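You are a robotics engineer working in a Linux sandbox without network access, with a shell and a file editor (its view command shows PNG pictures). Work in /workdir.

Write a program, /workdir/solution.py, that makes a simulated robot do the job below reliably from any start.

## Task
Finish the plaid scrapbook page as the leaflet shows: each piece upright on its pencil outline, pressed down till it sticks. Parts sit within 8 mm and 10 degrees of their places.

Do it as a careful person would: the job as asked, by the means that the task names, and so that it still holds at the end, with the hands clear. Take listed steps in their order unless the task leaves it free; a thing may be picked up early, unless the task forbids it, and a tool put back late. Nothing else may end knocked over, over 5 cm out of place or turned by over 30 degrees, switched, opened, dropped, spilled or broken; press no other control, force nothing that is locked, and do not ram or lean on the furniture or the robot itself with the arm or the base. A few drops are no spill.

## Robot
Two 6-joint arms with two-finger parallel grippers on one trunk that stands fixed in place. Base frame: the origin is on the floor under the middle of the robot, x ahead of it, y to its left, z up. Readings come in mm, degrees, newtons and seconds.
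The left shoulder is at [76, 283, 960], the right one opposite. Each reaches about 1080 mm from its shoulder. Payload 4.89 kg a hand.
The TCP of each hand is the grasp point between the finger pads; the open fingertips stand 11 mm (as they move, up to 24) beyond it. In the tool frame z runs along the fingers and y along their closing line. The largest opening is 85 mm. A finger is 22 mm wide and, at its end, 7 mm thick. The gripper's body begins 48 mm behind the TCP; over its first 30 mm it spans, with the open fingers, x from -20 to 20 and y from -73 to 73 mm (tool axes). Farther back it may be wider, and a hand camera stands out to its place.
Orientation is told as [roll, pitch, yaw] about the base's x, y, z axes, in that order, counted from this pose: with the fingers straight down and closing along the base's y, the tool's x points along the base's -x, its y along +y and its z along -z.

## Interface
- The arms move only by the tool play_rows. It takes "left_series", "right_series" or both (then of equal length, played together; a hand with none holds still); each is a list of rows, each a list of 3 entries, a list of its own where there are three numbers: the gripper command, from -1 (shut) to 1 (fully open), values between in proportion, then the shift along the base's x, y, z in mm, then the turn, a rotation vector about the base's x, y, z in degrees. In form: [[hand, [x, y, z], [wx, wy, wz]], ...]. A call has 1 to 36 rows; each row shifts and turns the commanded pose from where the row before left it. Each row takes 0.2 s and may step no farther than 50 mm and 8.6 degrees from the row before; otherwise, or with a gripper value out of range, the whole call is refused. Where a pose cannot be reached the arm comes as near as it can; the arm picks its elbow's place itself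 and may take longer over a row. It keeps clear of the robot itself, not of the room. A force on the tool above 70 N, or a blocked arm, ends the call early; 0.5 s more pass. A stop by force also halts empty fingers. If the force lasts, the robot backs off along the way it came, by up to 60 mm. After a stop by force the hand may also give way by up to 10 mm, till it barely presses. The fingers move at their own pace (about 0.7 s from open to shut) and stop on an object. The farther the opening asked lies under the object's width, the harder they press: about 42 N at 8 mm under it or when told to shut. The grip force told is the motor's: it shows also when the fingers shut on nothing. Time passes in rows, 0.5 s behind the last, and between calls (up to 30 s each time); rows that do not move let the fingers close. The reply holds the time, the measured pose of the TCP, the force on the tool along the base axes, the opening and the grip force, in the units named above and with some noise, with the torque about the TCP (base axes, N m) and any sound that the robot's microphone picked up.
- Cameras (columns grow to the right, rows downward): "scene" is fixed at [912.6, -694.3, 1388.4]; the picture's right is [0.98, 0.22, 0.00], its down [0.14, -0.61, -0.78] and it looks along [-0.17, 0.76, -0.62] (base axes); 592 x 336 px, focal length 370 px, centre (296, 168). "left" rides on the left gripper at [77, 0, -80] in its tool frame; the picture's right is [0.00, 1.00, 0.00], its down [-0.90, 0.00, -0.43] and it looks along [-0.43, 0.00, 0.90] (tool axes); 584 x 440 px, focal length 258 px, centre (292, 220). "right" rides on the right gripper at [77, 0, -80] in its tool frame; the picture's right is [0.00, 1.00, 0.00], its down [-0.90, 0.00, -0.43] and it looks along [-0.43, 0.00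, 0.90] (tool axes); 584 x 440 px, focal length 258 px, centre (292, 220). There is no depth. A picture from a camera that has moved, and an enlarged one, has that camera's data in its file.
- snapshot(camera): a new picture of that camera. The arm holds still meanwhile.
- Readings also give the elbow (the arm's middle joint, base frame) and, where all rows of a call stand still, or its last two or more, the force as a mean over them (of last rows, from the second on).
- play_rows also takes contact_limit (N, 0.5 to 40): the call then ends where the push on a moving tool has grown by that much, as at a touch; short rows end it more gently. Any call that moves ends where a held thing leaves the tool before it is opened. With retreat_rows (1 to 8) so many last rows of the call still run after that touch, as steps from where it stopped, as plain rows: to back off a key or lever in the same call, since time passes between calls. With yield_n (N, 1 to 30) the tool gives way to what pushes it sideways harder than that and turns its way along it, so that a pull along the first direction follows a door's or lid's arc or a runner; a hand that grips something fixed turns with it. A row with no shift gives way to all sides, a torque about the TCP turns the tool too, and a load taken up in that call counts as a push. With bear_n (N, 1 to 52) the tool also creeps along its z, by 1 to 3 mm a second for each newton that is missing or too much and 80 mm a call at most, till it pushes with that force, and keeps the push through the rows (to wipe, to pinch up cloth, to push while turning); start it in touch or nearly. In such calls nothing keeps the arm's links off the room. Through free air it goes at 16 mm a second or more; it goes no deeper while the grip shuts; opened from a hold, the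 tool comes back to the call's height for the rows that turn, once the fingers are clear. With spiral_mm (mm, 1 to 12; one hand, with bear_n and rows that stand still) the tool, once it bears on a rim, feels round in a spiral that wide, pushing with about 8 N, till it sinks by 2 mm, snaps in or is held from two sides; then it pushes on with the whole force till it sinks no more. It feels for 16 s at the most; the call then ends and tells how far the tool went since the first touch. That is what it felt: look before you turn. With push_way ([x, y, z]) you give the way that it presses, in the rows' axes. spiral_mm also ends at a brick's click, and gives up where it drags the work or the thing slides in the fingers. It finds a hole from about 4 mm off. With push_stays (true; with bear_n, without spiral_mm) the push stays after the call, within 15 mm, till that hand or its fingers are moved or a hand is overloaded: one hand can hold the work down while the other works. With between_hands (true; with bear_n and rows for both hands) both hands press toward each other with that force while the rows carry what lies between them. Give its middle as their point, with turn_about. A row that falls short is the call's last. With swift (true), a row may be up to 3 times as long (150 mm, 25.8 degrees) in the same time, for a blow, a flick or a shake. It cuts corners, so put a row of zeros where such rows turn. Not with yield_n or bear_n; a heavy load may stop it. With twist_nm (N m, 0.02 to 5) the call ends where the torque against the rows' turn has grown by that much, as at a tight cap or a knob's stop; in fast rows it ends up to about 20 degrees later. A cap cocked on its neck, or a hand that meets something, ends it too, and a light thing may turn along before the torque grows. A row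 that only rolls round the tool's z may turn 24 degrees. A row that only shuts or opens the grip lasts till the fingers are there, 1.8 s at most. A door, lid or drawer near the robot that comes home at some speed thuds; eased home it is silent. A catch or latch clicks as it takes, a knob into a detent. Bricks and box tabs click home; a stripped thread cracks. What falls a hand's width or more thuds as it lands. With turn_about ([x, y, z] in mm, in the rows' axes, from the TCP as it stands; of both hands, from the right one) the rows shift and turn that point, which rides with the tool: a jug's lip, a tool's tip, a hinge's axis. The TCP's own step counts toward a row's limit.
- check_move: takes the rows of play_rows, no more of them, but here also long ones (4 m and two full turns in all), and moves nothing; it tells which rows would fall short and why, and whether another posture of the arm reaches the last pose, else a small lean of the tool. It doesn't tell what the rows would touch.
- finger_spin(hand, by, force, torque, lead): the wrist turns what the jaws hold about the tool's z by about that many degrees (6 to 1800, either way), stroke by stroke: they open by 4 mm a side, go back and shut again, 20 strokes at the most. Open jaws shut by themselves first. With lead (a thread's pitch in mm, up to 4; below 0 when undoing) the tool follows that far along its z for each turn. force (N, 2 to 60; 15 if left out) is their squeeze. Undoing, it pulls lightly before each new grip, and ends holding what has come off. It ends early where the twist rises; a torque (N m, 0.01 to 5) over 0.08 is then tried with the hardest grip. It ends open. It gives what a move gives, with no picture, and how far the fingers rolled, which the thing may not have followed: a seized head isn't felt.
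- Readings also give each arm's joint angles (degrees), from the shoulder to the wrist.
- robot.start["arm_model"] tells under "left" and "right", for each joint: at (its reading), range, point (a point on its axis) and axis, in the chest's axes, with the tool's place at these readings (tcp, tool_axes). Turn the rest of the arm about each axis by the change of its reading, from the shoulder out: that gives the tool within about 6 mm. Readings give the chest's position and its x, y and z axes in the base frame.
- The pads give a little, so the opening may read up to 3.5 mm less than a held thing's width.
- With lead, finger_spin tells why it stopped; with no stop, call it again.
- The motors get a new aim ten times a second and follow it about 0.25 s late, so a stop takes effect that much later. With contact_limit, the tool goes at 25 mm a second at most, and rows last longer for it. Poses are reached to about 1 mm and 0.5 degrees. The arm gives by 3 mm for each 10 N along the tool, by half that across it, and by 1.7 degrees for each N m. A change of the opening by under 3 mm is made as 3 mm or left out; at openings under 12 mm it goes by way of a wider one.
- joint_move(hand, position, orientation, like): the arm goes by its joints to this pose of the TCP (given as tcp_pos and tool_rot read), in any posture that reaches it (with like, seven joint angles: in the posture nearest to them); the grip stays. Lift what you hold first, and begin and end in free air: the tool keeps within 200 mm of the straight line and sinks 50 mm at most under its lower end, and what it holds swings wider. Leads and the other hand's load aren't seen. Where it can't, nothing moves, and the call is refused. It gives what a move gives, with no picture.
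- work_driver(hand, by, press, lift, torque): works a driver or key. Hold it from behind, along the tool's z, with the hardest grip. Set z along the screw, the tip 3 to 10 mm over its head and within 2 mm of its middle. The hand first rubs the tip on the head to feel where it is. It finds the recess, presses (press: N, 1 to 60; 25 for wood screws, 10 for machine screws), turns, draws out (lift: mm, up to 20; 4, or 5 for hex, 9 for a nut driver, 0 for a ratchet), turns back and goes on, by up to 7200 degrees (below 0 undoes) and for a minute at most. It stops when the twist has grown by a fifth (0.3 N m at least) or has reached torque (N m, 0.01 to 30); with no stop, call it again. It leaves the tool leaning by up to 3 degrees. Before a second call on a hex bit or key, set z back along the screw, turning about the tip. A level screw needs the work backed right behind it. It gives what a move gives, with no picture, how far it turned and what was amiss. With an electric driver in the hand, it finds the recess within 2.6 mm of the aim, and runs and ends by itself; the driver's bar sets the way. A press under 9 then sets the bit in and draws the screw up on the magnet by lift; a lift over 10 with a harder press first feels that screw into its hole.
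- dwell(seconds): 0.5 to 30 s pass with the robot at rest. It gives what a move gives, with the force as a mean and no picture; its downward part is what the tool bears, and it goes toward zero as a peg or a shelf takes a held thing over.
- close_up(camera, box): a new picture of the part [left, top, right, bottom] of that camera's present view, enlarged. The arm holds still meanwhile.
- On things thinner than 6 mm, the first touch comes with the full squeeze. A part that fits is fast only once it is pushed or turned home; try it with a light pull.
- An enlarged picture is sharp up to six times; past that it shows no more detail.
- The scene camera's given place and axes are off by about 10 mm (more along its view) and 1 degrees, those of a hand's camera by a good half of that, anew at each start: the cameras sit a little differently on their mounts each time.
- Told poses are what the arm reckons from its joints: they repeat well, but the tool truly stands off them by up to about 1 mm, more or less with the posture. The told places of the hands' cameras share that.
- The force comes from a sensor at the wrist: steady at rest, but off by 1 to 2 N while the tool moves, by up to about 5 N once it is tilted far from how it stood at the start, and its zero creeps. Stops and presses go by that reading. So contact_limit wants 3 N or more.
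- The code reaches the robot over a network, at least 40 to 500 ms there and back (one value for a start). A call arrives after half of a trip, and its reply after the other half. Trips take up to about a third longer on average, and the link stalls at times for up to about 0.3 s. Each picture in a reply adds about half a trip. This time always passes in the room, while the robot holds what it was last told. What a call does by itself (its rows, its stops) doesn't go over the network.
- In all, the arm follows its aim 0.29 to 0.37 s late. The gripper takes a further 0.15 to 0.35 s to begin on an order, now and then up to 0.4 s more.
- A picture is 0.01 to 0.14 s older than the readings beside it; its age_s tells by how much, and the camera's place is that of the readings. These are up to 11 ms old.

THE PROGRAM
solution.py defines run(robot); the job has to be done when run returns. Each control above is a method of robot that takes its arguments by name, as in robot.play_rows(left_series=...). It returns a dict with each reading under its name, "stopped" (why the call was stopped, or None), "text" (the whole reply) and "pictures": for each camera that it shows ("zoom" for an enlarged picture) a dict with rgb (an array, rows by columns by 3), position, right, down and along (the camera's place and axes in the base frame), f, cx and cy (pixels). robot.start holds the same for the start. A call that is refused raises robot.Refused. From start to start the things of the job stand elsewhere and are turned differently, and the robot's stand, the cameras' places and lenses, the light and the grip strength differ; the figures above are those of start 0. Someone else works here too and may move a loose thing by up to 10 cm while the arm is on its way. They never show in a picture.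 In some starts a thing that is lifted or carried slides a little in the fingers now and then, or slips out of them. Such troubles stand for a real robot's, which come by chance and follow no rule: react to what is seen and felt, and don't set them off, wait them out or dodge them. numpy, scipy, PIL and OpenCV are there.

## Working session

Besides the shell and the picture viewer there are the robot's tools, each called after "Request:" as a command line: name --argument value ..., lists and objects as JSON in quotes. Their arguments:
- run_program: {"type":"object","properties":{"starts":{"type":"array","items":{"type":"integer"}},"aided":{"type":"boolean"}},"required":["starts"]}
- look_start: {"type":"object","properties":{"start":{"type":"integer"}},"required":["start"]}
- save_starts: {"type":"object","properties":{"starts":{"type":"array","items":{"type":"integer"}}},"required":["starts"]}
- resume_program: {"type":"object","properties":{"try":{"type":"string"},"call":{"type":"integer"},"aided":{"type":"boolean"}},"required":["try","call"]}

Start 0 reads:
time_s: 0.0
left_tcp_pos: [597.6, 345.9, 988.3]
left_tool_rot: [-0.2, 0.0, 0.0]
left_wrist_force: [0.0, 0.0, 0.0]
left_moment: [0.0, 0.0, 0.0]
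left_finger_gap: 85.1
left_grip_force: 0.0
left_joint angles: [-6.5, 8.6, 0.0, 103.8, 112.4, 89.8, -6.5]
left_elbow: [124.0, 420.0, 1380.2]
right_tcp_pos: [540.0, -150.1, 1042.5]
right_tool_rot: [0.0, 0.0, 0.0]
right_wrist_force: [0.0, 0.0, 0.0]
right_moment: [0.0, 0.0, 0.0]
right_finger_gap: 85.1
right_grip_force: 0.1
right_joint angles: [15.3, 7.3, 0.0, 97.0, 104.3, 90.0, 15.2]
right_elbow: [110.0, -399.1, 1382.0]
chest position: [-0.1, -0.2, 960.3]
chest axes: [[1.0, 0.0, 0.0], [0.0, 1.0, 0.0], [0.0, 0.0, 1.0]]
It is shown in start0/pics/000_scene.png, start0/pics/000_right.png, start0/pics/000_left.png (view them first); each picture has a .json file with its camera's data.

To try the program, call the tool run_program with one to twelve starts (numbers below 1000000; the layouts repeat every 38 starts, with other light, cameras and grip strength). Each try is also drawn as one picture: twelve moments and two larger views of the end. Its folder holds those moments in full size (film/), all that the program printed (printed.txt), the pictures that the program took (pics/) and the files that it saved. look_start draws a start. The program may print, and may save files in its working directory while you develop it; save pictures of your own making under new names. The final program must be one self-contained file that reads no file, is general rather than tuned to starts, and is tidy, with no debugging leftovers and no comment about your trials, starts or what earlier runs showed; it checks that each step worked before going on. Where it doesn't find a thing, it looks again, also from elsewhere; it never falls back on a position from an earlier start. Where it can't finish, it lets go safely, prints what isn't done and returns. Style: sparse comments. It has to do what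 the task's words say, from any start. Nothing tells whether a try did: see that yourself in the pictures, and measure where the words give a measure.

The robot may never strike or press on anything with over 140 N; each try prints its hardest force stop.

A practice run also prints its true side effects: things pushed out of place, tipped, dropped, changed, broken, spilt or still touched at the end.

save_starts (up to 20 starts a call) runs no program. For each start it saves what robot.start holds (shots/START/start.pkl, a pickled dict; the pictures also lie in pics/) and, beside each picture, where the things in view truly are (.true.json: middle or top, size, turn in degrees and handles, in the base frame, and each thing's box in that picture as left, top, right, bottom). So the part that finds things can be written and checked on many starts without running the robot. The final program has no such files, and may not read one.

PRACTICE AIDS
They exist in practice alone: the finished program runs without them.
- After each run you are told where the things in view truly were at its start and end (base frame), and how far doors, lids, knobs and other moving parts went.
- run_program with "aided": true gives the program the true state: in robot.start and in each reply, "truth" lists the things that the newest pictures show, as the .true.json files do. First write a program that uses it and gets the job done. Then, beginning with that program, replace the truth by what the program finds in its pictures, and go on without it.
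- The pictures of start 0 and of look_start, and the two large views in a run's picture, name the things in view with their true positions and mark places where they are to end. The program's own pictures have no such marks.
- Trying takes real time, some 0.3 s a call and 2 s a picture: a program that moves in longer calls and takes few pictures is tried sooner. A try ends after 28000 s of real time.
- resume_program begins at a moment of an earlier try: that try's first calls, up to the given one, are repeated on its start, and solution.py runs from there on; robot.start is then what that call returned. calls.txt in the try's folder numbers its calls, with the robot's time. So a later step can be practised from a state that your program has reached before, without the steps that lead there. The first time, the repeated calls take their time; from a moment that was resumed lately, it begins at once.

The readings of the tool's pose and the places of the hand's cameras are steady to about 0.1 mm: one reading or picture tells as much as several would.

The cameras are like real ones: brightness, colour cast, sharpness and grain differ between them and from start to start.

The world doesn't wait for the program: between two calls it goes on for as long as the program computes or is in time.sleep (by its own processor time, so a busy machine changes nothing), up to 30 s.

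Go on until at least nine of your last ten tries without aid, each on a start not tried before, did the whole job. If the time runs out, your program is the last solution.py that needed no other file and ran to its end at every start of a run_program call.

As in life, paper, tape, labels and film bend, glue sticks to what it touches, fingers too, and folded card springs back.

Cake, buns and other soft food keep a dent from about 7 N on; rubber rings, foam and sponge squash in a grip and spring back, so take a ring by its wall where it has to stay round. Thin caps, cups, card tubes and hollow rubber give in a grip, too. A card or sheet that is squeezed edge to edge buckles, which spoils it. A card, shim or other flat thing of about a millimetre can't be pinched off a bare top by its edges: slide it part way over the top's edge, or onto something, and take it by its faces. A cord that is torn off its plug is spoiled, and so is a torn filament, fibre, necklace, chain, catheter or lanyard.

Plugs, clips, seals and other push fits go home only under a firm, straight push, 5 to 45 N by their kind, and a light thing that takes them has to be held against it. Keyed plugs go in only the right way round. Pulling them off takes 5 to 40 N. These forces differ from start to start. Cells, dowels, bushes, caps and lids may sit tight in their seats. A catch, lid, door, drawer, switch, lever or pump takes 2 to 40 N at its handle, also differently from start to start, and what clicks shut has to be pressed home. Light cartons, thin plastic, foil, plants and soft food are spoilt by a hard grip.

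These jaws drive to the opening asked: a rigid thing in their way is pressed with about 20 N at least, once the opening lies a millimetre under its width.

```bash
cd /workdir; ls -laR . | head -50; cat start0/pics/*.json
```

```text
.:
total 16
drwxr-xr-x  4 agent agent 4096 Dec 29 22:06 .
drwxr-xr-x 22 root  root  4096 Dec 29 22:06 ..
drwxr-xr-x  2 agent agent 4096 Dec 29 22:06 pics
drwxr-xr-x  3 agent agent 4096 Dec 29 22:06 start0

./pics:
total 8
drwxr-xr-x 2 agent agent 4096 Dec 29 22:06 .
drwxr-xr-x 4 agent agent 4096 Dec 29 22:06 ..

./start0:
total 12
drwxr-xr-x 3 agent agent 4096 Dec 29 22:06 .
drwxr-xr-x 4 agent agent 4096 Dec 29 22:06 ..
drwxr-xr-x 2 agent agent 4096 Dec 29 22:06 pics

./start0/pics:
total 1032
drwxr-xr-x 2 agent agent   4096 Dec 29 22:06 .
drwxr-xr-x 3 agent agent   4096 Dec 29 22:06 ..
-rw-r--r-- 1 agent agent    191 Jan  1  1970 000_left.json
-rw-r--r-- 1 agent agent 343280 Jan  1  1970 000_left.png
-rw-r--r-- 1 agent agent    194 Jan  1  1970 000_right.json
-rw-r--r-- 1 agent agent 384053 Jan  1  1970 000_right.png
-rw-r--r-- 1 agent agent    195 Jan  1  1970 000_scene.json
-rw-r--r-- 1 agent agent 303452 Jan  1  1970 000_scene.png
{"position": [520.8, 345.5, 1068.4], "right": [-0.0001, 1.0, -0.0008], "down": [0.9028, 0.0004, 0.43], "along": [0.43, -0.0007, -0.9028], "f": 257.8, "cx": 292.0, "cy": 220.0, "age_s": 0.035}{"position": [463.1, -150.6, 1122.5], "right": [0.0007, 1.0, 0.0021], "down": [0.9026, -0.0015, 0.4305], "along": [0.4305, 0.0016, -0.9026], "f": 257.8, "cx": 292.0, "cy": 220.0, "age_s": 0.035}{"position": [912.6, -694.3, 1388.4], "right": [0.9752, 0.2214, 0.0], "down": [0.1374, -0.6053, -0.784], "along": [-0.1736, 0.7646, -0.6207], "f": 369.6, "cx": 296.0, "cy": 168.0, "age_s": 0.081}
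```

View /workdir/start0/pics/000_scene.png

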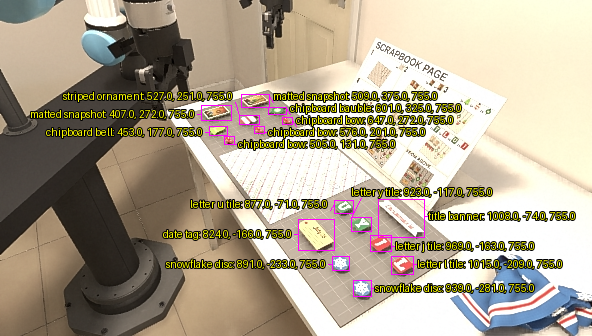

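View /workdir/start0/pics/000_right.png

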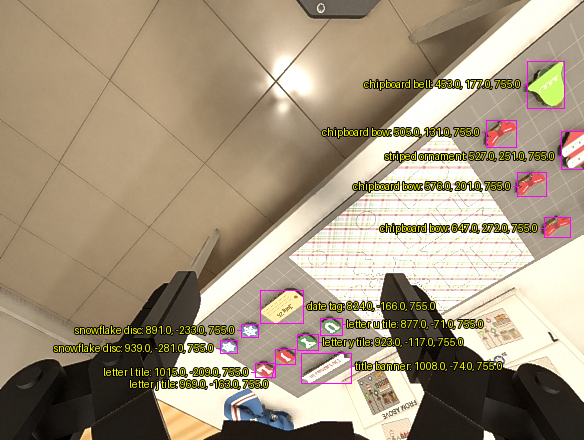

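View /workdir/start0/pics/000_left.png

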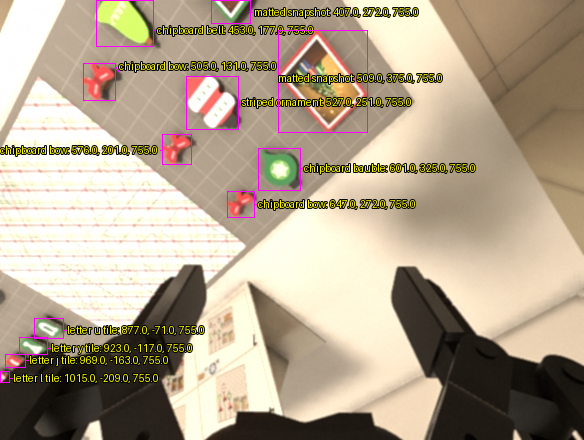

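Request:
save_starts --starts '[0,1,2,3,4,5,6,7,8,9,10,11,12,13,14,15,16,17,18,19]'

```text
shots/0: start.pkl, pics/000_scene.true.json, pics/000_right.true.json, pics/000_left.true.json
shots/1: start.pkl, pics/000_scene.true.json, pics/000_right.true.json, pics/000_left.true.json
shots/2: start.pkl, pics/000_scene.true.json, pics/000_right.true.json, pics/000_left.true.json
shots/3: start.pkl, pics/000_scene.true.json, pics/000_right.true.json, pics/000_left.true.json
shots/4: start.pkl, pics/000_scene.true.json, pics/000_right.true.json, pics/000_left.true.json
shots/5: start.pkl, pics/000_scene.true.json, pics/000_right.true.json, pics/000_left.true.json
shots/6: start.pkl, pics/000_scene.true.json, pics/000_right.true.json, pics/000_left.true.json
shots/7: start.pkl, pics/000_scene.true.json, pics/000_right.true.json, pics/000_left.true.json
shots/8: start.pkl, pics/000_scene.true.json, pics/000_right.true.json, pics/000_left.true.json
shots/9: start.pkl, pics/000_scene.true.json, pics/000_right.true.json, pics/000_left.true.json
shots/10: start.pkl, pics/000_scene.true.json, pics/000_right.true.json, pics/000_left.true.json
shots/11: start.pkl, pics/000_scene.true.json, pics/000_right.true.json, pics/000_left.true.json
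shots/12: start.pkl, pics/000_scene.true.json, pics/000_right.true.json, pics/000_left.true.json
shots/13: start.pkl, pics/000_scene.true.json, pics/000_right.true.json, pics/000_left.true.json
shots/14: start.pkl, pics/000_scene.true.json, pics/000_right.true.json, pics/000_left.true.json
shots/15: start.pkl, pics/000_scene.true.json, pics/000_right.true.json, pics/000_left.true.json
shots/16: start.pkl, pics/000_scene.true.json, pics/000_right.true.json, pics/000_left.true.json
shots/17: start.pkl, pics/000_scene.true.json, pics/000_right.true.json, pics/000_left.true.json
shots/18: start.pkl, pics/000_scene.true.json, pics/000_right.true.json, pics/000_left.true.json
shots/19: start.pkl, pics/000_scene.true.json, pics/000_right.true.json, pics/000_left.true.json
```

Request:
look_start --start 1

```text
time_s: 0.0
left_tcp_pos: [562.1, 234.3, 1062.5]
left_tool_rot: [0.0, 0.0, 0.0]
left_wrist_force: [0.0, 0.0, 0.0]
left_moment: [0.0, 0.0, 0.0]
left_finger_gap: 85.1
left_grip_force: 0.0
left_joint angles: [5.8, 4.7, 0.0, 97.0, 101.6, 90.0, 5.9]
left_elbow: [93.8, 410.3, 1384.0]
right_tcp_pos: [521.9, -203.8, 1010.8]
right_tool_rot: [0.0, 0.1, 0.0]
right_wrist_force: [0.0, 0.0, 0.0]
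right_moment: [0.0, 0.0, 0.0]
right_finger_gap: 85.1
right_grip_force: 0.1
right_joint angles: [9.9, 3.1, 0.0, 106.5, 109.5, 90.0, 9.9]
right_elbow: [82.0, -409.0, 1384.0]
chest position: [-0.1, 0.1, 959.9]
chest axes: [[1.0, 0.0, 0.0], [0.0, 1.0, 0.0], [0.0, 0.0, 1.0]]
pictures: runs/002_start1/pics/000_scene.png, runs/002_start1/pics/000_right.png, runs/002_start1/pics/000_left.png
```

Request:
save_starts --starts '[20,21,22,23,24,25,26,27,28,29,30,31,32,33,34,35,36,37]'

```text
shots/20: start.pkl, pics/000_scene.true.json, pics/000_right.true.json, pics/000_left.true.json
shots/21: start.pkl, pics/000_scene.true.json, pics/000_right.true.json, pics/000_left.true.json
shots/22: start.pkl, pics/000_scene.true.json, pics/000_right.true.json, pics/000_left.true.json
shots/23: start.pkl, pics/000_scene.true.json, pics/000_right.true.json, pics/000_left.true.json
shots/24: start.pkl, pics/000_scene.true.json, pics/000_right.true.json, pics/000_left.true.json
shots/25: start.pkl, pics/000_scene.true.json, pics/000_right.true.json, pics/000_left.true.json
shots/26: start.pkl, pics/000_scene.true.json, pics/000_right.true.json, pics/000_left.true.json
shots/27: start.pkl, pics/000_scene.true.json, pics/000_right.true.json, pics/000_left.true.json
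shots/28: start.pkl, pics/000_scene.true.json, pics/000_right.true.json, pics/000_left.true.json
shots/29: start.pkl, pics/000_scene.true.json, pics/000_right.true.json, pics/000_left.true.json
shots/30: start.pkl, pics/000_scene.true.json, pics/000_right.true.json, pics/000_left.true.json
shots/31: start.pkl, pics/000_scene.true.json, pics/000_right.true.json, pics/000_left.true.json
shots/32: start.pkl, pics/000_scene.true.json, pics/000_right.true.json, pics/000_left.true.json
shots/33: start.pkl, pics/000_scene.true.json, pics/000_right.true.json, pics/000_left.true.json
shots/34: start.pkl, pics/000_scene.true.json, pics/000_right.true.json, pics/000_left.true.json
shots/35: start.pkl, pics/000_scene.true.json, pics/000_right.true.json, pics/000_left.true.json
shots/36: start.pkl, pics/000_scene.true.json, pics/000_right.true.json, pics/000_left.true.json
shots/37: start.pkl, pics/000_scene.true.json, pics/000_right.true.json, pics/000_left.true.json
```

```bash
cd /workdir; ls -R shots/0 runs; cat shots/0/pics/000_scene.true.json; echo; python -c "
import pickle
s=pickle.load(open('shots/0/start.pkl','rb'))
for k,v in s.items():
    if k!='pictures': print(k,':',v)
for k,v in s['pictures'].items(): print(k,{a:(b if a!='rgb' else b.shape) for a,b in v.items()})
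"; nproc; free -g; python -V; pip list 2>/dev/null
```

```text
runs:
002_start1

runs/002_start1:
pics

runs/002_start1/pics:
000_left.json
000_left.png
000_right.json
000_right.png
000_scene.json
000_scene.png

shots/0:
pics
start.pkl

shots/0/pics:
000_left.json
000_left.png
000_left.true.json
000_right.json
000_right.png
000_right.true.json
000_scene.json
000_scene.png
000_scene.true.json
{"time_s": 0.0, "things": [{"name": "chipboard bauble", "centre": [601.0, 325.0, 755.0], "size": [42.0, 66.0, 5.0], "yaw": -45.0, "tilt": 0, "foot_top_z": [753.0, 758.0], "box": [268, 107, 286, 114]}, {"name": "striped ornament", "centre": [527.0, 251.0, 755.0], "size": [42.0, 66.0, 5.0], "yaw": -45.0, "tilt": 0, "foot_top_z": [753.0, 758.0], "box": [239, 115, 259, 124]}, {"name": "chipboard bell", "centre": [453.0, 177.0, 755.0], "size": [42.0, 58.0, 5.0], "yaw": -45.0, "tilt": 0, "foot_top_z": [753.0, 758.0], "box": [209, 126, 227, 135]}, {"name": "chipboard bow", "centre": [647.0, 272.0, 755.0], "size": [38.0, 22.0, 5.0], "yaw": -45.0, "tilt": 0, "foot_top_z": [753.0, 758.0], "box": [282, 117, 292, 124]}, {"name": "chipboard bow", "centre": [576.0, 201.0, 755.0], "size": [38.0, 22.0, 5.0], "yaw": -45.0, "tilt": 0, "foot_top_z": [753.0, 758.0], "box": [254, 126, 264, 133]}, {"name": "chipboard bow", "centre": [505.0, 131.0, 755.0], "size": [38.0, 22.0, 5.0], "yaw": -45.0, "tilt": 0, "foot_top_z": [753.0, 758.0], "box": [224, 136, 234, 144]}, {"name": "matted snapshot", "centre": [509.0, 375.0, 755.0], "size": [57.0, 82.0, 5.0], "yaw": -45.0, "tilt": 0, "foot_top_z": [753.0, 758.0], "box": [241, 94, 269, 107]}, {"name": "matted snapshot", "centre": [407.0, 272.0, 755.0], "size": [57.0, 82.0, 5.0], "yaw": -45.0, "tilt": 0, "foot_top_z": [753.0, 758.0], "box": [201, 105, 231, 120]},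 {"name": "title banner", "centre": [1008.0, -74.0, 755.0], "size": [124.0, 26.0, 5.0], "yaw": -45.0, "tilt": 0, "foot_top_z": [753.0, 758.0], "box": [378, 199, 424, 237]}, {"name": "letter j tile", "centre": [969.0, -163.0, 755.0], "size": [29.0, 38.0, 5.0], "yaw": -45.0, "tilt": 0, "foot_top_z": [753.0, 758.0], "box": [370, 235, 391, 251]}, {"name": "letter u tile", "centre": [877.0, -71.0, 755.0], "size": [29.0, 38.0, 5.0], "yaw": -45.0, "tilt": 0, "foot_top_z": [753.0, 758.0], "box": [334, 200, 353, 213]}, {"name": "letter l tile", "centre": [1015.0, -209.0, 755.0], "size": [29.0, 38.0, 5.0], "yaw": -45.0, "tilt": 0, "foot_top_z": [753.0, 758.0], "box": [391, 256, 413, 274]}, {"name": "letter y tile", "centre": [923.0, -117.0, 755.0], "size": [29.0, 38.0, 5.0], "yaw": -45.0, "tilt": 0, "foot_top_z": [753.0, 758.0], "box": [351, 217, 371, 231]}, {"name": "date tag", "centre": [824.0, -166.0, 755.0], "size": [84.0, 44.0, 5.0], "yaw": -45.0, "tilt": 0, "foot_top_z": [753.0, 758.0], "box": [298, 219, 334, 250]}, {"name": "snowflake disc", "centre": [891.0, -233.0, 755.0], "size": [34.0, 34.0, 5.0], "yaw": -45.0, "tilt": 0, "foot_top_z": [753.0, 758.0], "box": [332, 256, 349, 270]}, {"name": "snowflake disc", "centre": [939.0, -281.0, 755.0], "size": [34.0, 34.0, 5.0], "yaw": -45.0, "tilt": 0, "foot_top_z": [753.0, 758.0], "box": [353, 280, 371, 296]}]}
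stopped : None
text : time_s: 0.0
left_tcp_pos: [597.6, 345.9, 988.3]
left_tool_rot: [-0.2, 0.0, 0.0]
left_wrist_force: [0.0, 0.0, 0.0]
left_moment: [0.0, 0.0, 0.0]
left_finger_gap: 85.1
left_grip_force: 0.0
left_joint angles: [-6.5, 8.6, 0.0, 103.8, 112.4, 89.8, -6.5]
left_elbow: [124.0, 420.0, 1380.2]
right_tcp_pos: [540.0, -150.1, 1042.5]
right_tool_rot: [0.0, 0.0, 0.0]
right_wrist_force: [0.0, 0.0, 0.0]
right_moment: [0.0, 0.0, 0.0]
right_finger_gap: 85.1
right_grip_force: 0.1
right_joint angles: [15.3, 7.3, 0.0, 97.0, 104.3, 90.0, 15.2]
right_elbow: [110.0, -399.1, 1382.0]
chest position: [-0.1, -0.2, 960.3]
chest axes: [[1.0, 0.0, 0.0], [0.0, 1.0, 0.0], [0.0, 0.0, 1.0]]
time_s : 0.0
left_tcp_pos : [597.6, 345.9, 988.3]
left_tool_rot : [-0.2, 0.0, 0.0]
left_wrist_force : [0.0, 0.0, 0.0]
left_moment : [0.0, 0.0, 0.0]
left_finger_gap : 85.1
left_grip_force : 0.0
left_joint angles : [-6.5, 8.6, 0.0, 103.8, 112.4, 89.8, -6.5]
left_elbow : [124.0, 420.0, 1380.2]
right_tcp_pos : [540.0, -150.1, 1042.5]
right_tool_rot : [0.0, 0.0, 0.0]
right_wrist_force : [0.0, 0.0, 0.0]
right_moment : [0.0, 0.0, 0.0]
right_finger_gap : 85.1
right_grip_force : 0.1
right_joint angles : [15.3, 7.3, 0.0, 97.0, 104.3, 90.0, 15.2]
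right_elbow : [110.0, -399.1, 1382.0]
chest position : [-0.1, -0.2, 960.3]
chest axes : [[1.0, 0.0, 0.0], [0.0, 1.0, 0.0], [0.0, 0.0, 1.0]]
arm_model : {'left': {'at': [-6.5, 8.6, 0.0, 103.84, 112.38, 89.85, -6.46], 'range': [[-170.0, 170.0], [-95.0, 112.0], [0.0, 0.0], [2.0, 164.0], [-66.0, 273.0], [-170.0, 170.0], [-175.0, 175.0]], 'point': [[60.0, 420.0, 0.0], [75.6, 282.9, 0.0], [75.6, 282.9, 0.0], [124.0, 420.2, 420.2], [483.9, 461.3, 270.6], [498.3, 335.1, 270.6], [597.6, 346.2, 170.4]], 'axis': [[0.0, 0.0, -1.0], [-0.1133, 0.9936, 0.0], [0.0, 0.0, 0.0], [-0.1133, 0.9936, 0.0], [0.1133, -0.9936, 0.0], [0.9936, 0.1133, -0.0011], [0.0008, 0.0027, 1.0]], 'slides': [False, False, False, False, False, False, False], 'tcp': [597.5, 345.8, 28.4], 'tool_axes': [[-1.0, -0.0008, 0.0008], [-0.0008, 1.0, -0.0027], [-0.0008, -0.0027, -1.0]]}, 'right': {'at': [15.26, 7.33, 0.0, 96.99, 104.33, 89.98, 15.25], 'range': [[-170.0, 170.0], [-95.0, 112.0], [0.0, 0.0], [2.0, 164.0], [-66.0, 273.0], [-170.0, 170.0], [-175.0, 175.0]], 'point': [[60.0, -420.0, 0.0], [23.7, -286.9, 0.0], [23.7, -286.9, 0.0], [110.5, -399.0, 421.5], [476.9, -299.0, 324.6], [443.5, -176.5, 324.6], [540.0, -150.1, 224.6]], 'axis': [[0.0, 0.0, 1.0], [-0.2632, 0.9647, 0.0], [0.0, 0.0, 0.0], [-0.2632, 0.9647, 0.0], [0.2632, -0.9647, 0.0], [-0.9647, -0.2632, -0.0001], [0.0, 0.0005, -1.0]], 'slides': [False, False, False, False, False, False, False], 'tcp': [540.0, -150.1, 82.5], 'tool_axes': [[-1.0, -0.0002, 0.0], [-0.0002, 1.0, 0.0005], [0.0, 0.0005, -1.0]]}}
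scene {'position': array([ 912.6, -694.3, 1388.4]), 'right': array([0.9752, 0.2214, 0.    ]), 'down': array([ 0.1374, -0.6053, -0.784 ]), 'along': array([-0.1736,  0.7646, -0.6207]), 'f': 369.6, 'cx': 296.0, 'cy': 168.0, 'age_s': 0.081, 'rgb': (336, 592, 3)}
right {'position': array([ 463.1, -150.6, 1122.5]), 'right': array([7.0e-04, 1.0e+00, 2.1e-03]), 'down': array([ 0.9026, -0.0015,  0.4305]), 'along': array([ 0.4305,  0.0016, -0.9026]), 'f': 257.8, 'cx': 292.0, 'cy': 220.0, 'age_s': 0.035, 'rgb': (440, 584, 3)}
left {'position': array([ 520.8,  345.5, 1068.4]), 'right': array([-1.e-04,  1.e+00, -8.e-04]), 'down': array([9.028e-01, 4.000e-04, 4.300e-01]), 'along': array([ 4.300e-01, -7.000e-04, -9.028e-01]), 'f': 257.8, 'cx': 292.0, 'cy': 220.0, 'age_s': 0.035, 'rgb': (440, 584, 3)}
2
               total        used        free      shared  buff/cache   available
Mem:               3           0           3           0           0           3
Swap:              0           0           0
Python 3.13.15
```

```bash
cd /workdir; python -c "
import cv2, scipy, numpy, PIL
print(cv2.__version__, scipy.__version__, numpy.__version__, PIL.__version__)
import json,pickle
for i in range(38):
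    t={}
    for c in ['scene','left','right']:
        for x in json.load(open(f'shots/{i}/pics/000_{c}.true.json'))['things']:
            t[(x['name'],tuple(x['centre']))]=x
    s=pickle.load(open(f'shots/{i}/start.pkl','rb'))
    import numpy as np
    cs=np.array([x['centre'] for x in t.values()])
    print(i,len(t),cs.mean(0).round(),sorted(set(x['yaw'] for x in t.values())),s['pictures']['scene']['position'],s['pictures']['scene']['f'],s['pictures']['scene']['rgb'].shape,s['pictures']['left']['f'],s['pictures']['left']['rgb'].shape)
    print('   ',sorted((x['name'],tuple(x['size'])) for x in t.values()) if i<6 else '')
"
python -c "
import cv2,numpy as np,pickle
for k in range(0,38,12):
    ims=[]
    for i in range(k,k+12):
        if i<38:
            s=pickle.load(open(f'shots/{i}/start.pkl','rb'))
            im=s['pictures']['scene']['rgb'][:,:,::-1].copy()
            im=cv2.resize(im,(592,336))
            cv2.putText(im,str(i),(5,25),0,0.8,(0,0,255),2)
        else: im=np.zeros((336,592,3),np.uint8)
        ims.append(im)
    cv2.imwrite(f'pics/scenes_{k}.png',np.vstack([np.hstack(ims[r*3:r*3+3]) for r in range(4)]))
"
```

```text
4.12.0 1.16.1 2.3.5 12.3.0
0 16 [729.  43. 755.] [-45.0] [ 912.6 -694.3 1388.4] 369.6 (336, 592, 3) 257.8 (440, 584, 3)
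    [('chipboard bauble', (42.0, 66.0, 5.0)), ('chipboard bell', (42.0, 58.0, 5.0)), ('chipboard bow', (38.0, 22.0, 5.0)), ('chipboard bow', (38.0, 22.0, 5.0)), ('chipboard bow', (38.0, 22.0, 5.0)), ('date tag', (84.0, 44.0, 5.0)), ('letter j tile', (29.0, 38.0, 5.0)), ('letter l tile', (29.0, 38.0, 5.0)), ('letter u tile', (29.0, 38.0, 5.0)), ('letter y tile', (29.0, 38.0, 5.0)), ('matted snapshot', (57.0, 82.0, 5.0)), ('matted snapshot', (57.0, 82.0, 5.0)), ('snowflake disc', (34.0, 34.0, 5.0)), ('snowflake disc', (34.0, 34.0, 5.0)), ('striped ornament', (42.0, 66.0, 5.0)), ('title banner', (124.0, 26.0, 5.0))]
1 16 [694.   8. 755.] [-45.0] [ 872.5 -641.  1491.4] 344.5 (336, 592, 3) 257.8 (440, 584, 3)
    [('chipboard bauble', (42.0, 66.0, 5.0)), ('chipboard bell', (42.0, 58.0, 5.0)), ('chipboard bow', (38.0, 22.0, 5.0)), ('chipboard bow', (38.0, 22.0, 5.0)), ('chipboard bow', (38.0, 22.0, 5.0)), ('date tag', (84.0, 44.0, 5.0)), ('letter j tile', (29.0, 38.0, 5.0)), ('letter l tile', (29.0, 38.0, 5.0)), ('letter u tile', (29.0, 38.0, 5.0)), ('letter y tile', (29.0, 38.0, 5.0)), ('matted snapshot', (57.0, 82.0, 5.0)), ('matted snapshot', (57.0, 82.0, 5.0)), ('snowflake disc', (34.0, 34.0, 5.0)), ('snowflake disc', (34.0, 34.0, 5.0)), ('striped ornament', (42.0, 66.0, 5.0)), ('title banner', (124.0, 26.0, 5.0))]
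2 16 [694.  78. 755.] [-45.0] [ 954.8 -489.  1547.3] 328.1 (336, 592, 3) 257.8 (440, 584, 3)
    [('chipboard bauble', (42.0, 66.0, 5.0)), ('chipboard bell', (42.0, 58.0, 5.0)), ('chipboard bow', (38.0, 22.0, 5.0)), ('chipboard bow', (38.0, 22.0, 5.0)), ('chipboard bow', (38.0, 22.0, 5.0)), ('date tag', (84.0, 44.0, 5.0)), ('letter j tile', (29.0, 38.0, 5.0)), ('letter l tile', (29.0, 38.0, 5.0)), ('letter u tile', (29.0, 38.0, 5.0)), ('letter y tile', (29.0, 38.0, 5.0)), ('matted snapshot', (57.0, 82.0, 5.0)), ('matted snapshot', (57.0, 82.0, 5.0)), ('snowflake disc', (34.0, 34.0, 5.0)), ('snowflake disc', (34.0, 34.0, 5.0)), ('striped ornament', (42.0, 66.0, 5.0)), ('title banner', (124.0, 26.0, 5.0))]
3 16 [694.   8. 755.] [-45.0] [  727.9 -1009.5  1601.7] 461.6 (336, 592, 3) 257.8 (440, 584, 3)
    [('chipboard bauble', (42.0, 66.0, 5.0)), ('chipboard bell', (42.0, 58.0, 5.0)), ('chipboard bow', (38.0, 22.0, 5.0)), ('chipboard bow', (38.0, 22.0, 5.0)), ('chipboard bow', (38.0, 22.0, 5.0)), ('date tag', (84.0, 44.0, 5.0)), ('letter j tile', (29.0, 38.0, 5.0)), ('letter l tile', (29.0, 38.0, 5.0)), ('letter u tile', (29.0, 38.0, 5.0)), ('letter y tile', (29.0, 38.0, 5.0)), ('matted snapshot', (57.0, 82.0, 5.0)), ('matted snapshot', (57.0, 82.0, 5.0)), ('snowflake disc', (34.0, 34.0, 5.0)), ('snowflake disc', (34.0, 34.0, 5.0)), ('striped ornament', (42.0, 66.0, 5.0)), ('title banner', (124.0, 26.0, 5.0))]
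4 16 [694.   8. 755.] [-45.0] [1145.3 -818.3 1717.7] 461.6 (336, 592, 3) 257.8 (440, 584, 3)
    [('chipboard bauble', (42.0, 66.0, 5.0)), ('chipboard bell', (42.0, 58.0, 5.0)), ('chipboard bow', (38.0, 22.0, 5.0)), ('chipboard bow', (38.0, 22.0, 5.0)), ('chipboard bow', (38.0, 22.0, 5.0)), ('date tag', (84.0, 44.0, 5.0)), ('letter j tile', (29.0, 38.0, 5.0)), ('letter l tile', (29.0, 38.0, 5.0)), ('letter u tile', (29.0, 38.0, 5.0)), ('letter y tile', (29.0, 38.0, 5.0)), ('matted snapshot', (57.0, 82.0, 5.0)), ('matted snapshot', (57.0, 82.0, 5.0)), ('snowflake disc', (34.0, 34.0, 5.0)), ('snowflake disc', (34.0, 34.0, 5.0)), ('striped ornament', (42.0, 66.0, 5.0)), ('title banner', (124.0, 26.0, 5.0))]
5 16 [729. -28. 755.] [-45.0] [ 723.3 -943.4 1747.8] 461.6 (336, 592, 3) 257.8 (440, 584, 3)
    [('chipboard bauble', (42.0, 66.0, 5.0)), ('chipboard bell', (42.0, 58.0, 5.0)), ('chipboard bow', (38.0, 22.0, 5.0)), ('chipboard bow', (38.0, 22.0, 5.0)), ('chipboard bow', (38.0, 22.0, 5.0)), ('date tag', (84.0, 44.0, 5.0)), ('letter j tile', (29.0, 38.0, 5.0)), ('letter l tile', (29.0, 38.0, 5.0)), ('letter u tile', (29.0, 38.0, 5.0)), ('letter y tile', (29.0, 38.0, 5.0)), ('matted snapshot', (57.0, 82.0, 5.0)), ('matted snapshot', (57.0, 82.0, 5.0)), ('snowflake disc', (34.0, 34.0, 5.0)), ('snowflake disc', (34.0, 34.0, 5.0)), ('striped ornament', (42.0, 66.0, 5.0)), ('title banner', (124.0, 26.0, 5.0))]
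6 16 [729. -28. 755.] [-45.0] [ 883.8 -663.1 1523.9] 341.1 (336, 592, 3) 257.8 (440, 584, 3)
    
7 16 [ 729. -169.  755.] [-45.0] [-252.9   83.5 2221.6] 461.6 (336, 592, 3) 257.8 (440, 584, 3)
    
8 16 [729.  43. 755.] [-45.0] [1009.4 -561.2 1502. ] 333.3 (336, 592, 3) 257.8 (440, 584, 3)
    
9 16 [694.   8. 755.] [-45.0] [1381.5 -829.3 1513.6] 461.6 (336, 592, 3) 257.8 (440, 584, 3)
    
10 16 [729. -28. 755.] [-45.0] [1160.4 -655.7 1366.1] 363.9 (336, 592, 3) 257.8 (440, 584, 3)
    
11 16 [694. -63. 755.] [-45.0] [1023.  -703.9 1430. ] 344.3 (336, 592, 3) 257.8 (440, 584, 3)
    
12 16 [694.   8. 755.] [-45.0] [ 761.2 -708.9 1446.2] 378.2 (336, 592, 3) 257.8 (440, 584, 3)
    
13 16 [694. -63. 755.] [-45.0] [1071.  -658.4 1451.2] 337.6 (336, 592, 3) 257.8 (440, 584, 3)
    
14 16 [694. -63. 755.] [-45.0] [ 751.  -712.5 1518.9] 363.8 (336, 592, 3) 257.8 (440, 584, 3)
    
15 16 [694. -63. 755.] [-45.0] [  90.4   27.  1579.2] 344.7 (336, 592, 3) 257.8 (440, 584, 3)
    
16 16 [729. -98. 755.] [-45.0] [ 120.7   61.9 1564.7] 325.2 (336, 592, 3) 257.8 (440, 584, 3)
    
17 16 [729.  43. 755.] [-45.0] [ 548.1  -87.8 1786.8] 461.6 (336, 592, 3) 257.8 (440, 584, 3)
    
18 16 [729.  43. 755.] [-45.0] [1046.4 -637.3 1385.5] 352.9 (336, 592, 3) 257.8 (440, 584, 3)
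    
19 16 [729. -98. 755.] [-45.0] [1051.1 -715.5 1463.9] 318.0 (336, 592, 3) 257.8 (440, 584, 3)
    
20 16 [729.  43. 755.] [-45.0] [ 940.2 -603.1 1491.9] 358.0 (336, 592, 3) 257.8 (440, 584, 3)
    
21 16 [694.   8. 755.] [-45.0] [ 923.1 -455.2 1640.4] 312.0 (336, 592, 3) 257.8 (440, 584, 3)
    
22 16 [729. -28. 755.] [-45.0] [ 954.3 -562.3 1589.6] 325.1 (336, 592, 3) 257.8 (440, 584, 3)
    
23 16 [729. -98. 755.] [-45.0] [ 855.2 -823.7 1393.6] 379.9 (336, 592, 3) 257.8 (440, 584, 3)
    
24 16 [ 761. -162.  762.] [-57.0, -45.0] [ 675.6 -670.1 1646.2] 383.1 (336, 592, 3) 257.8 (440, 584, 3)
    
25 16 [694.   8. 755.] [-45.0] [ 682.6 -752.6 1891.1] 461.6 (336, 592, 3) 257.8 (440, 584, 3)
    
26 16 [694. -63. 755.] [-45.0] [1050.1 -735.2 1365.7] 355.1 (336, 592, 3) 257.8 (440, 584, 3)
    
27 16 [694.  78. 755.] [-45.0] [ 921.5 -639.5 1376.1] 360.8 (336, 592, 3) 257.8 (440, 584, 3)
    
28 16 [694. -63. 755.] [-45.0] [   3.2  136.1 1455.7] 338.3 (336, 592, 3) 257.8 (440, 584, 3)
    
29 16 [729. -98. 755.] [-45.0] [1081.7 -713.6 1447.1] 340.1 (336, 592, 3) 257.8 (440, 584, 3)
    
30 16 [694.   8. 755.] [-45.0] [ 834.4 -607.5 1554.1] 342.5 (336, 592, 3) 257.8 (440, 584, 3)
    
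31 16 [729. -28. 755.] [-45.0] [ 905.7 -528.9 1630.4] 323.5 (336, 592, 3) 257.8 (440, 584, 3)
    
32 16 [729. -98. 755.] [-45.0] [ 976.4 -597.9 1610. ] 325.6 (336, 592, 3) 257.8 (440, 584, 3)
    
33 16 [694.   8. 755.] [-45.0] [ 509.3 -982.7 2200.3] 461.6 (336, 592, 3) 257.8 (440, 584, 3)
    
34 16 [694. -63. 755.] [-45.0] [ 1210.4 -1003.2  1525.3] 461.6 (336, 592, 3) 257.8 (440, 584, 3)
    
35 16 [694. -63. 755.] [-45.0] [ 820.6 -808.2 1405.8] 375.0 (336, 592, 3) 257.8 (440, 584, 3)
    
36 16 [729.  43. 755.] [-45.0] [  86.6  395.4 1936.5] 433.7 (336, 592, 3) 257.8 (440, 584, 3)
    
37 16 [694.  78. 755.] [-45.0] [ 865.8 -643.1 1646. ] 372.4 (336, 592, 3) 257.8 (440, 584, 3)
    
```

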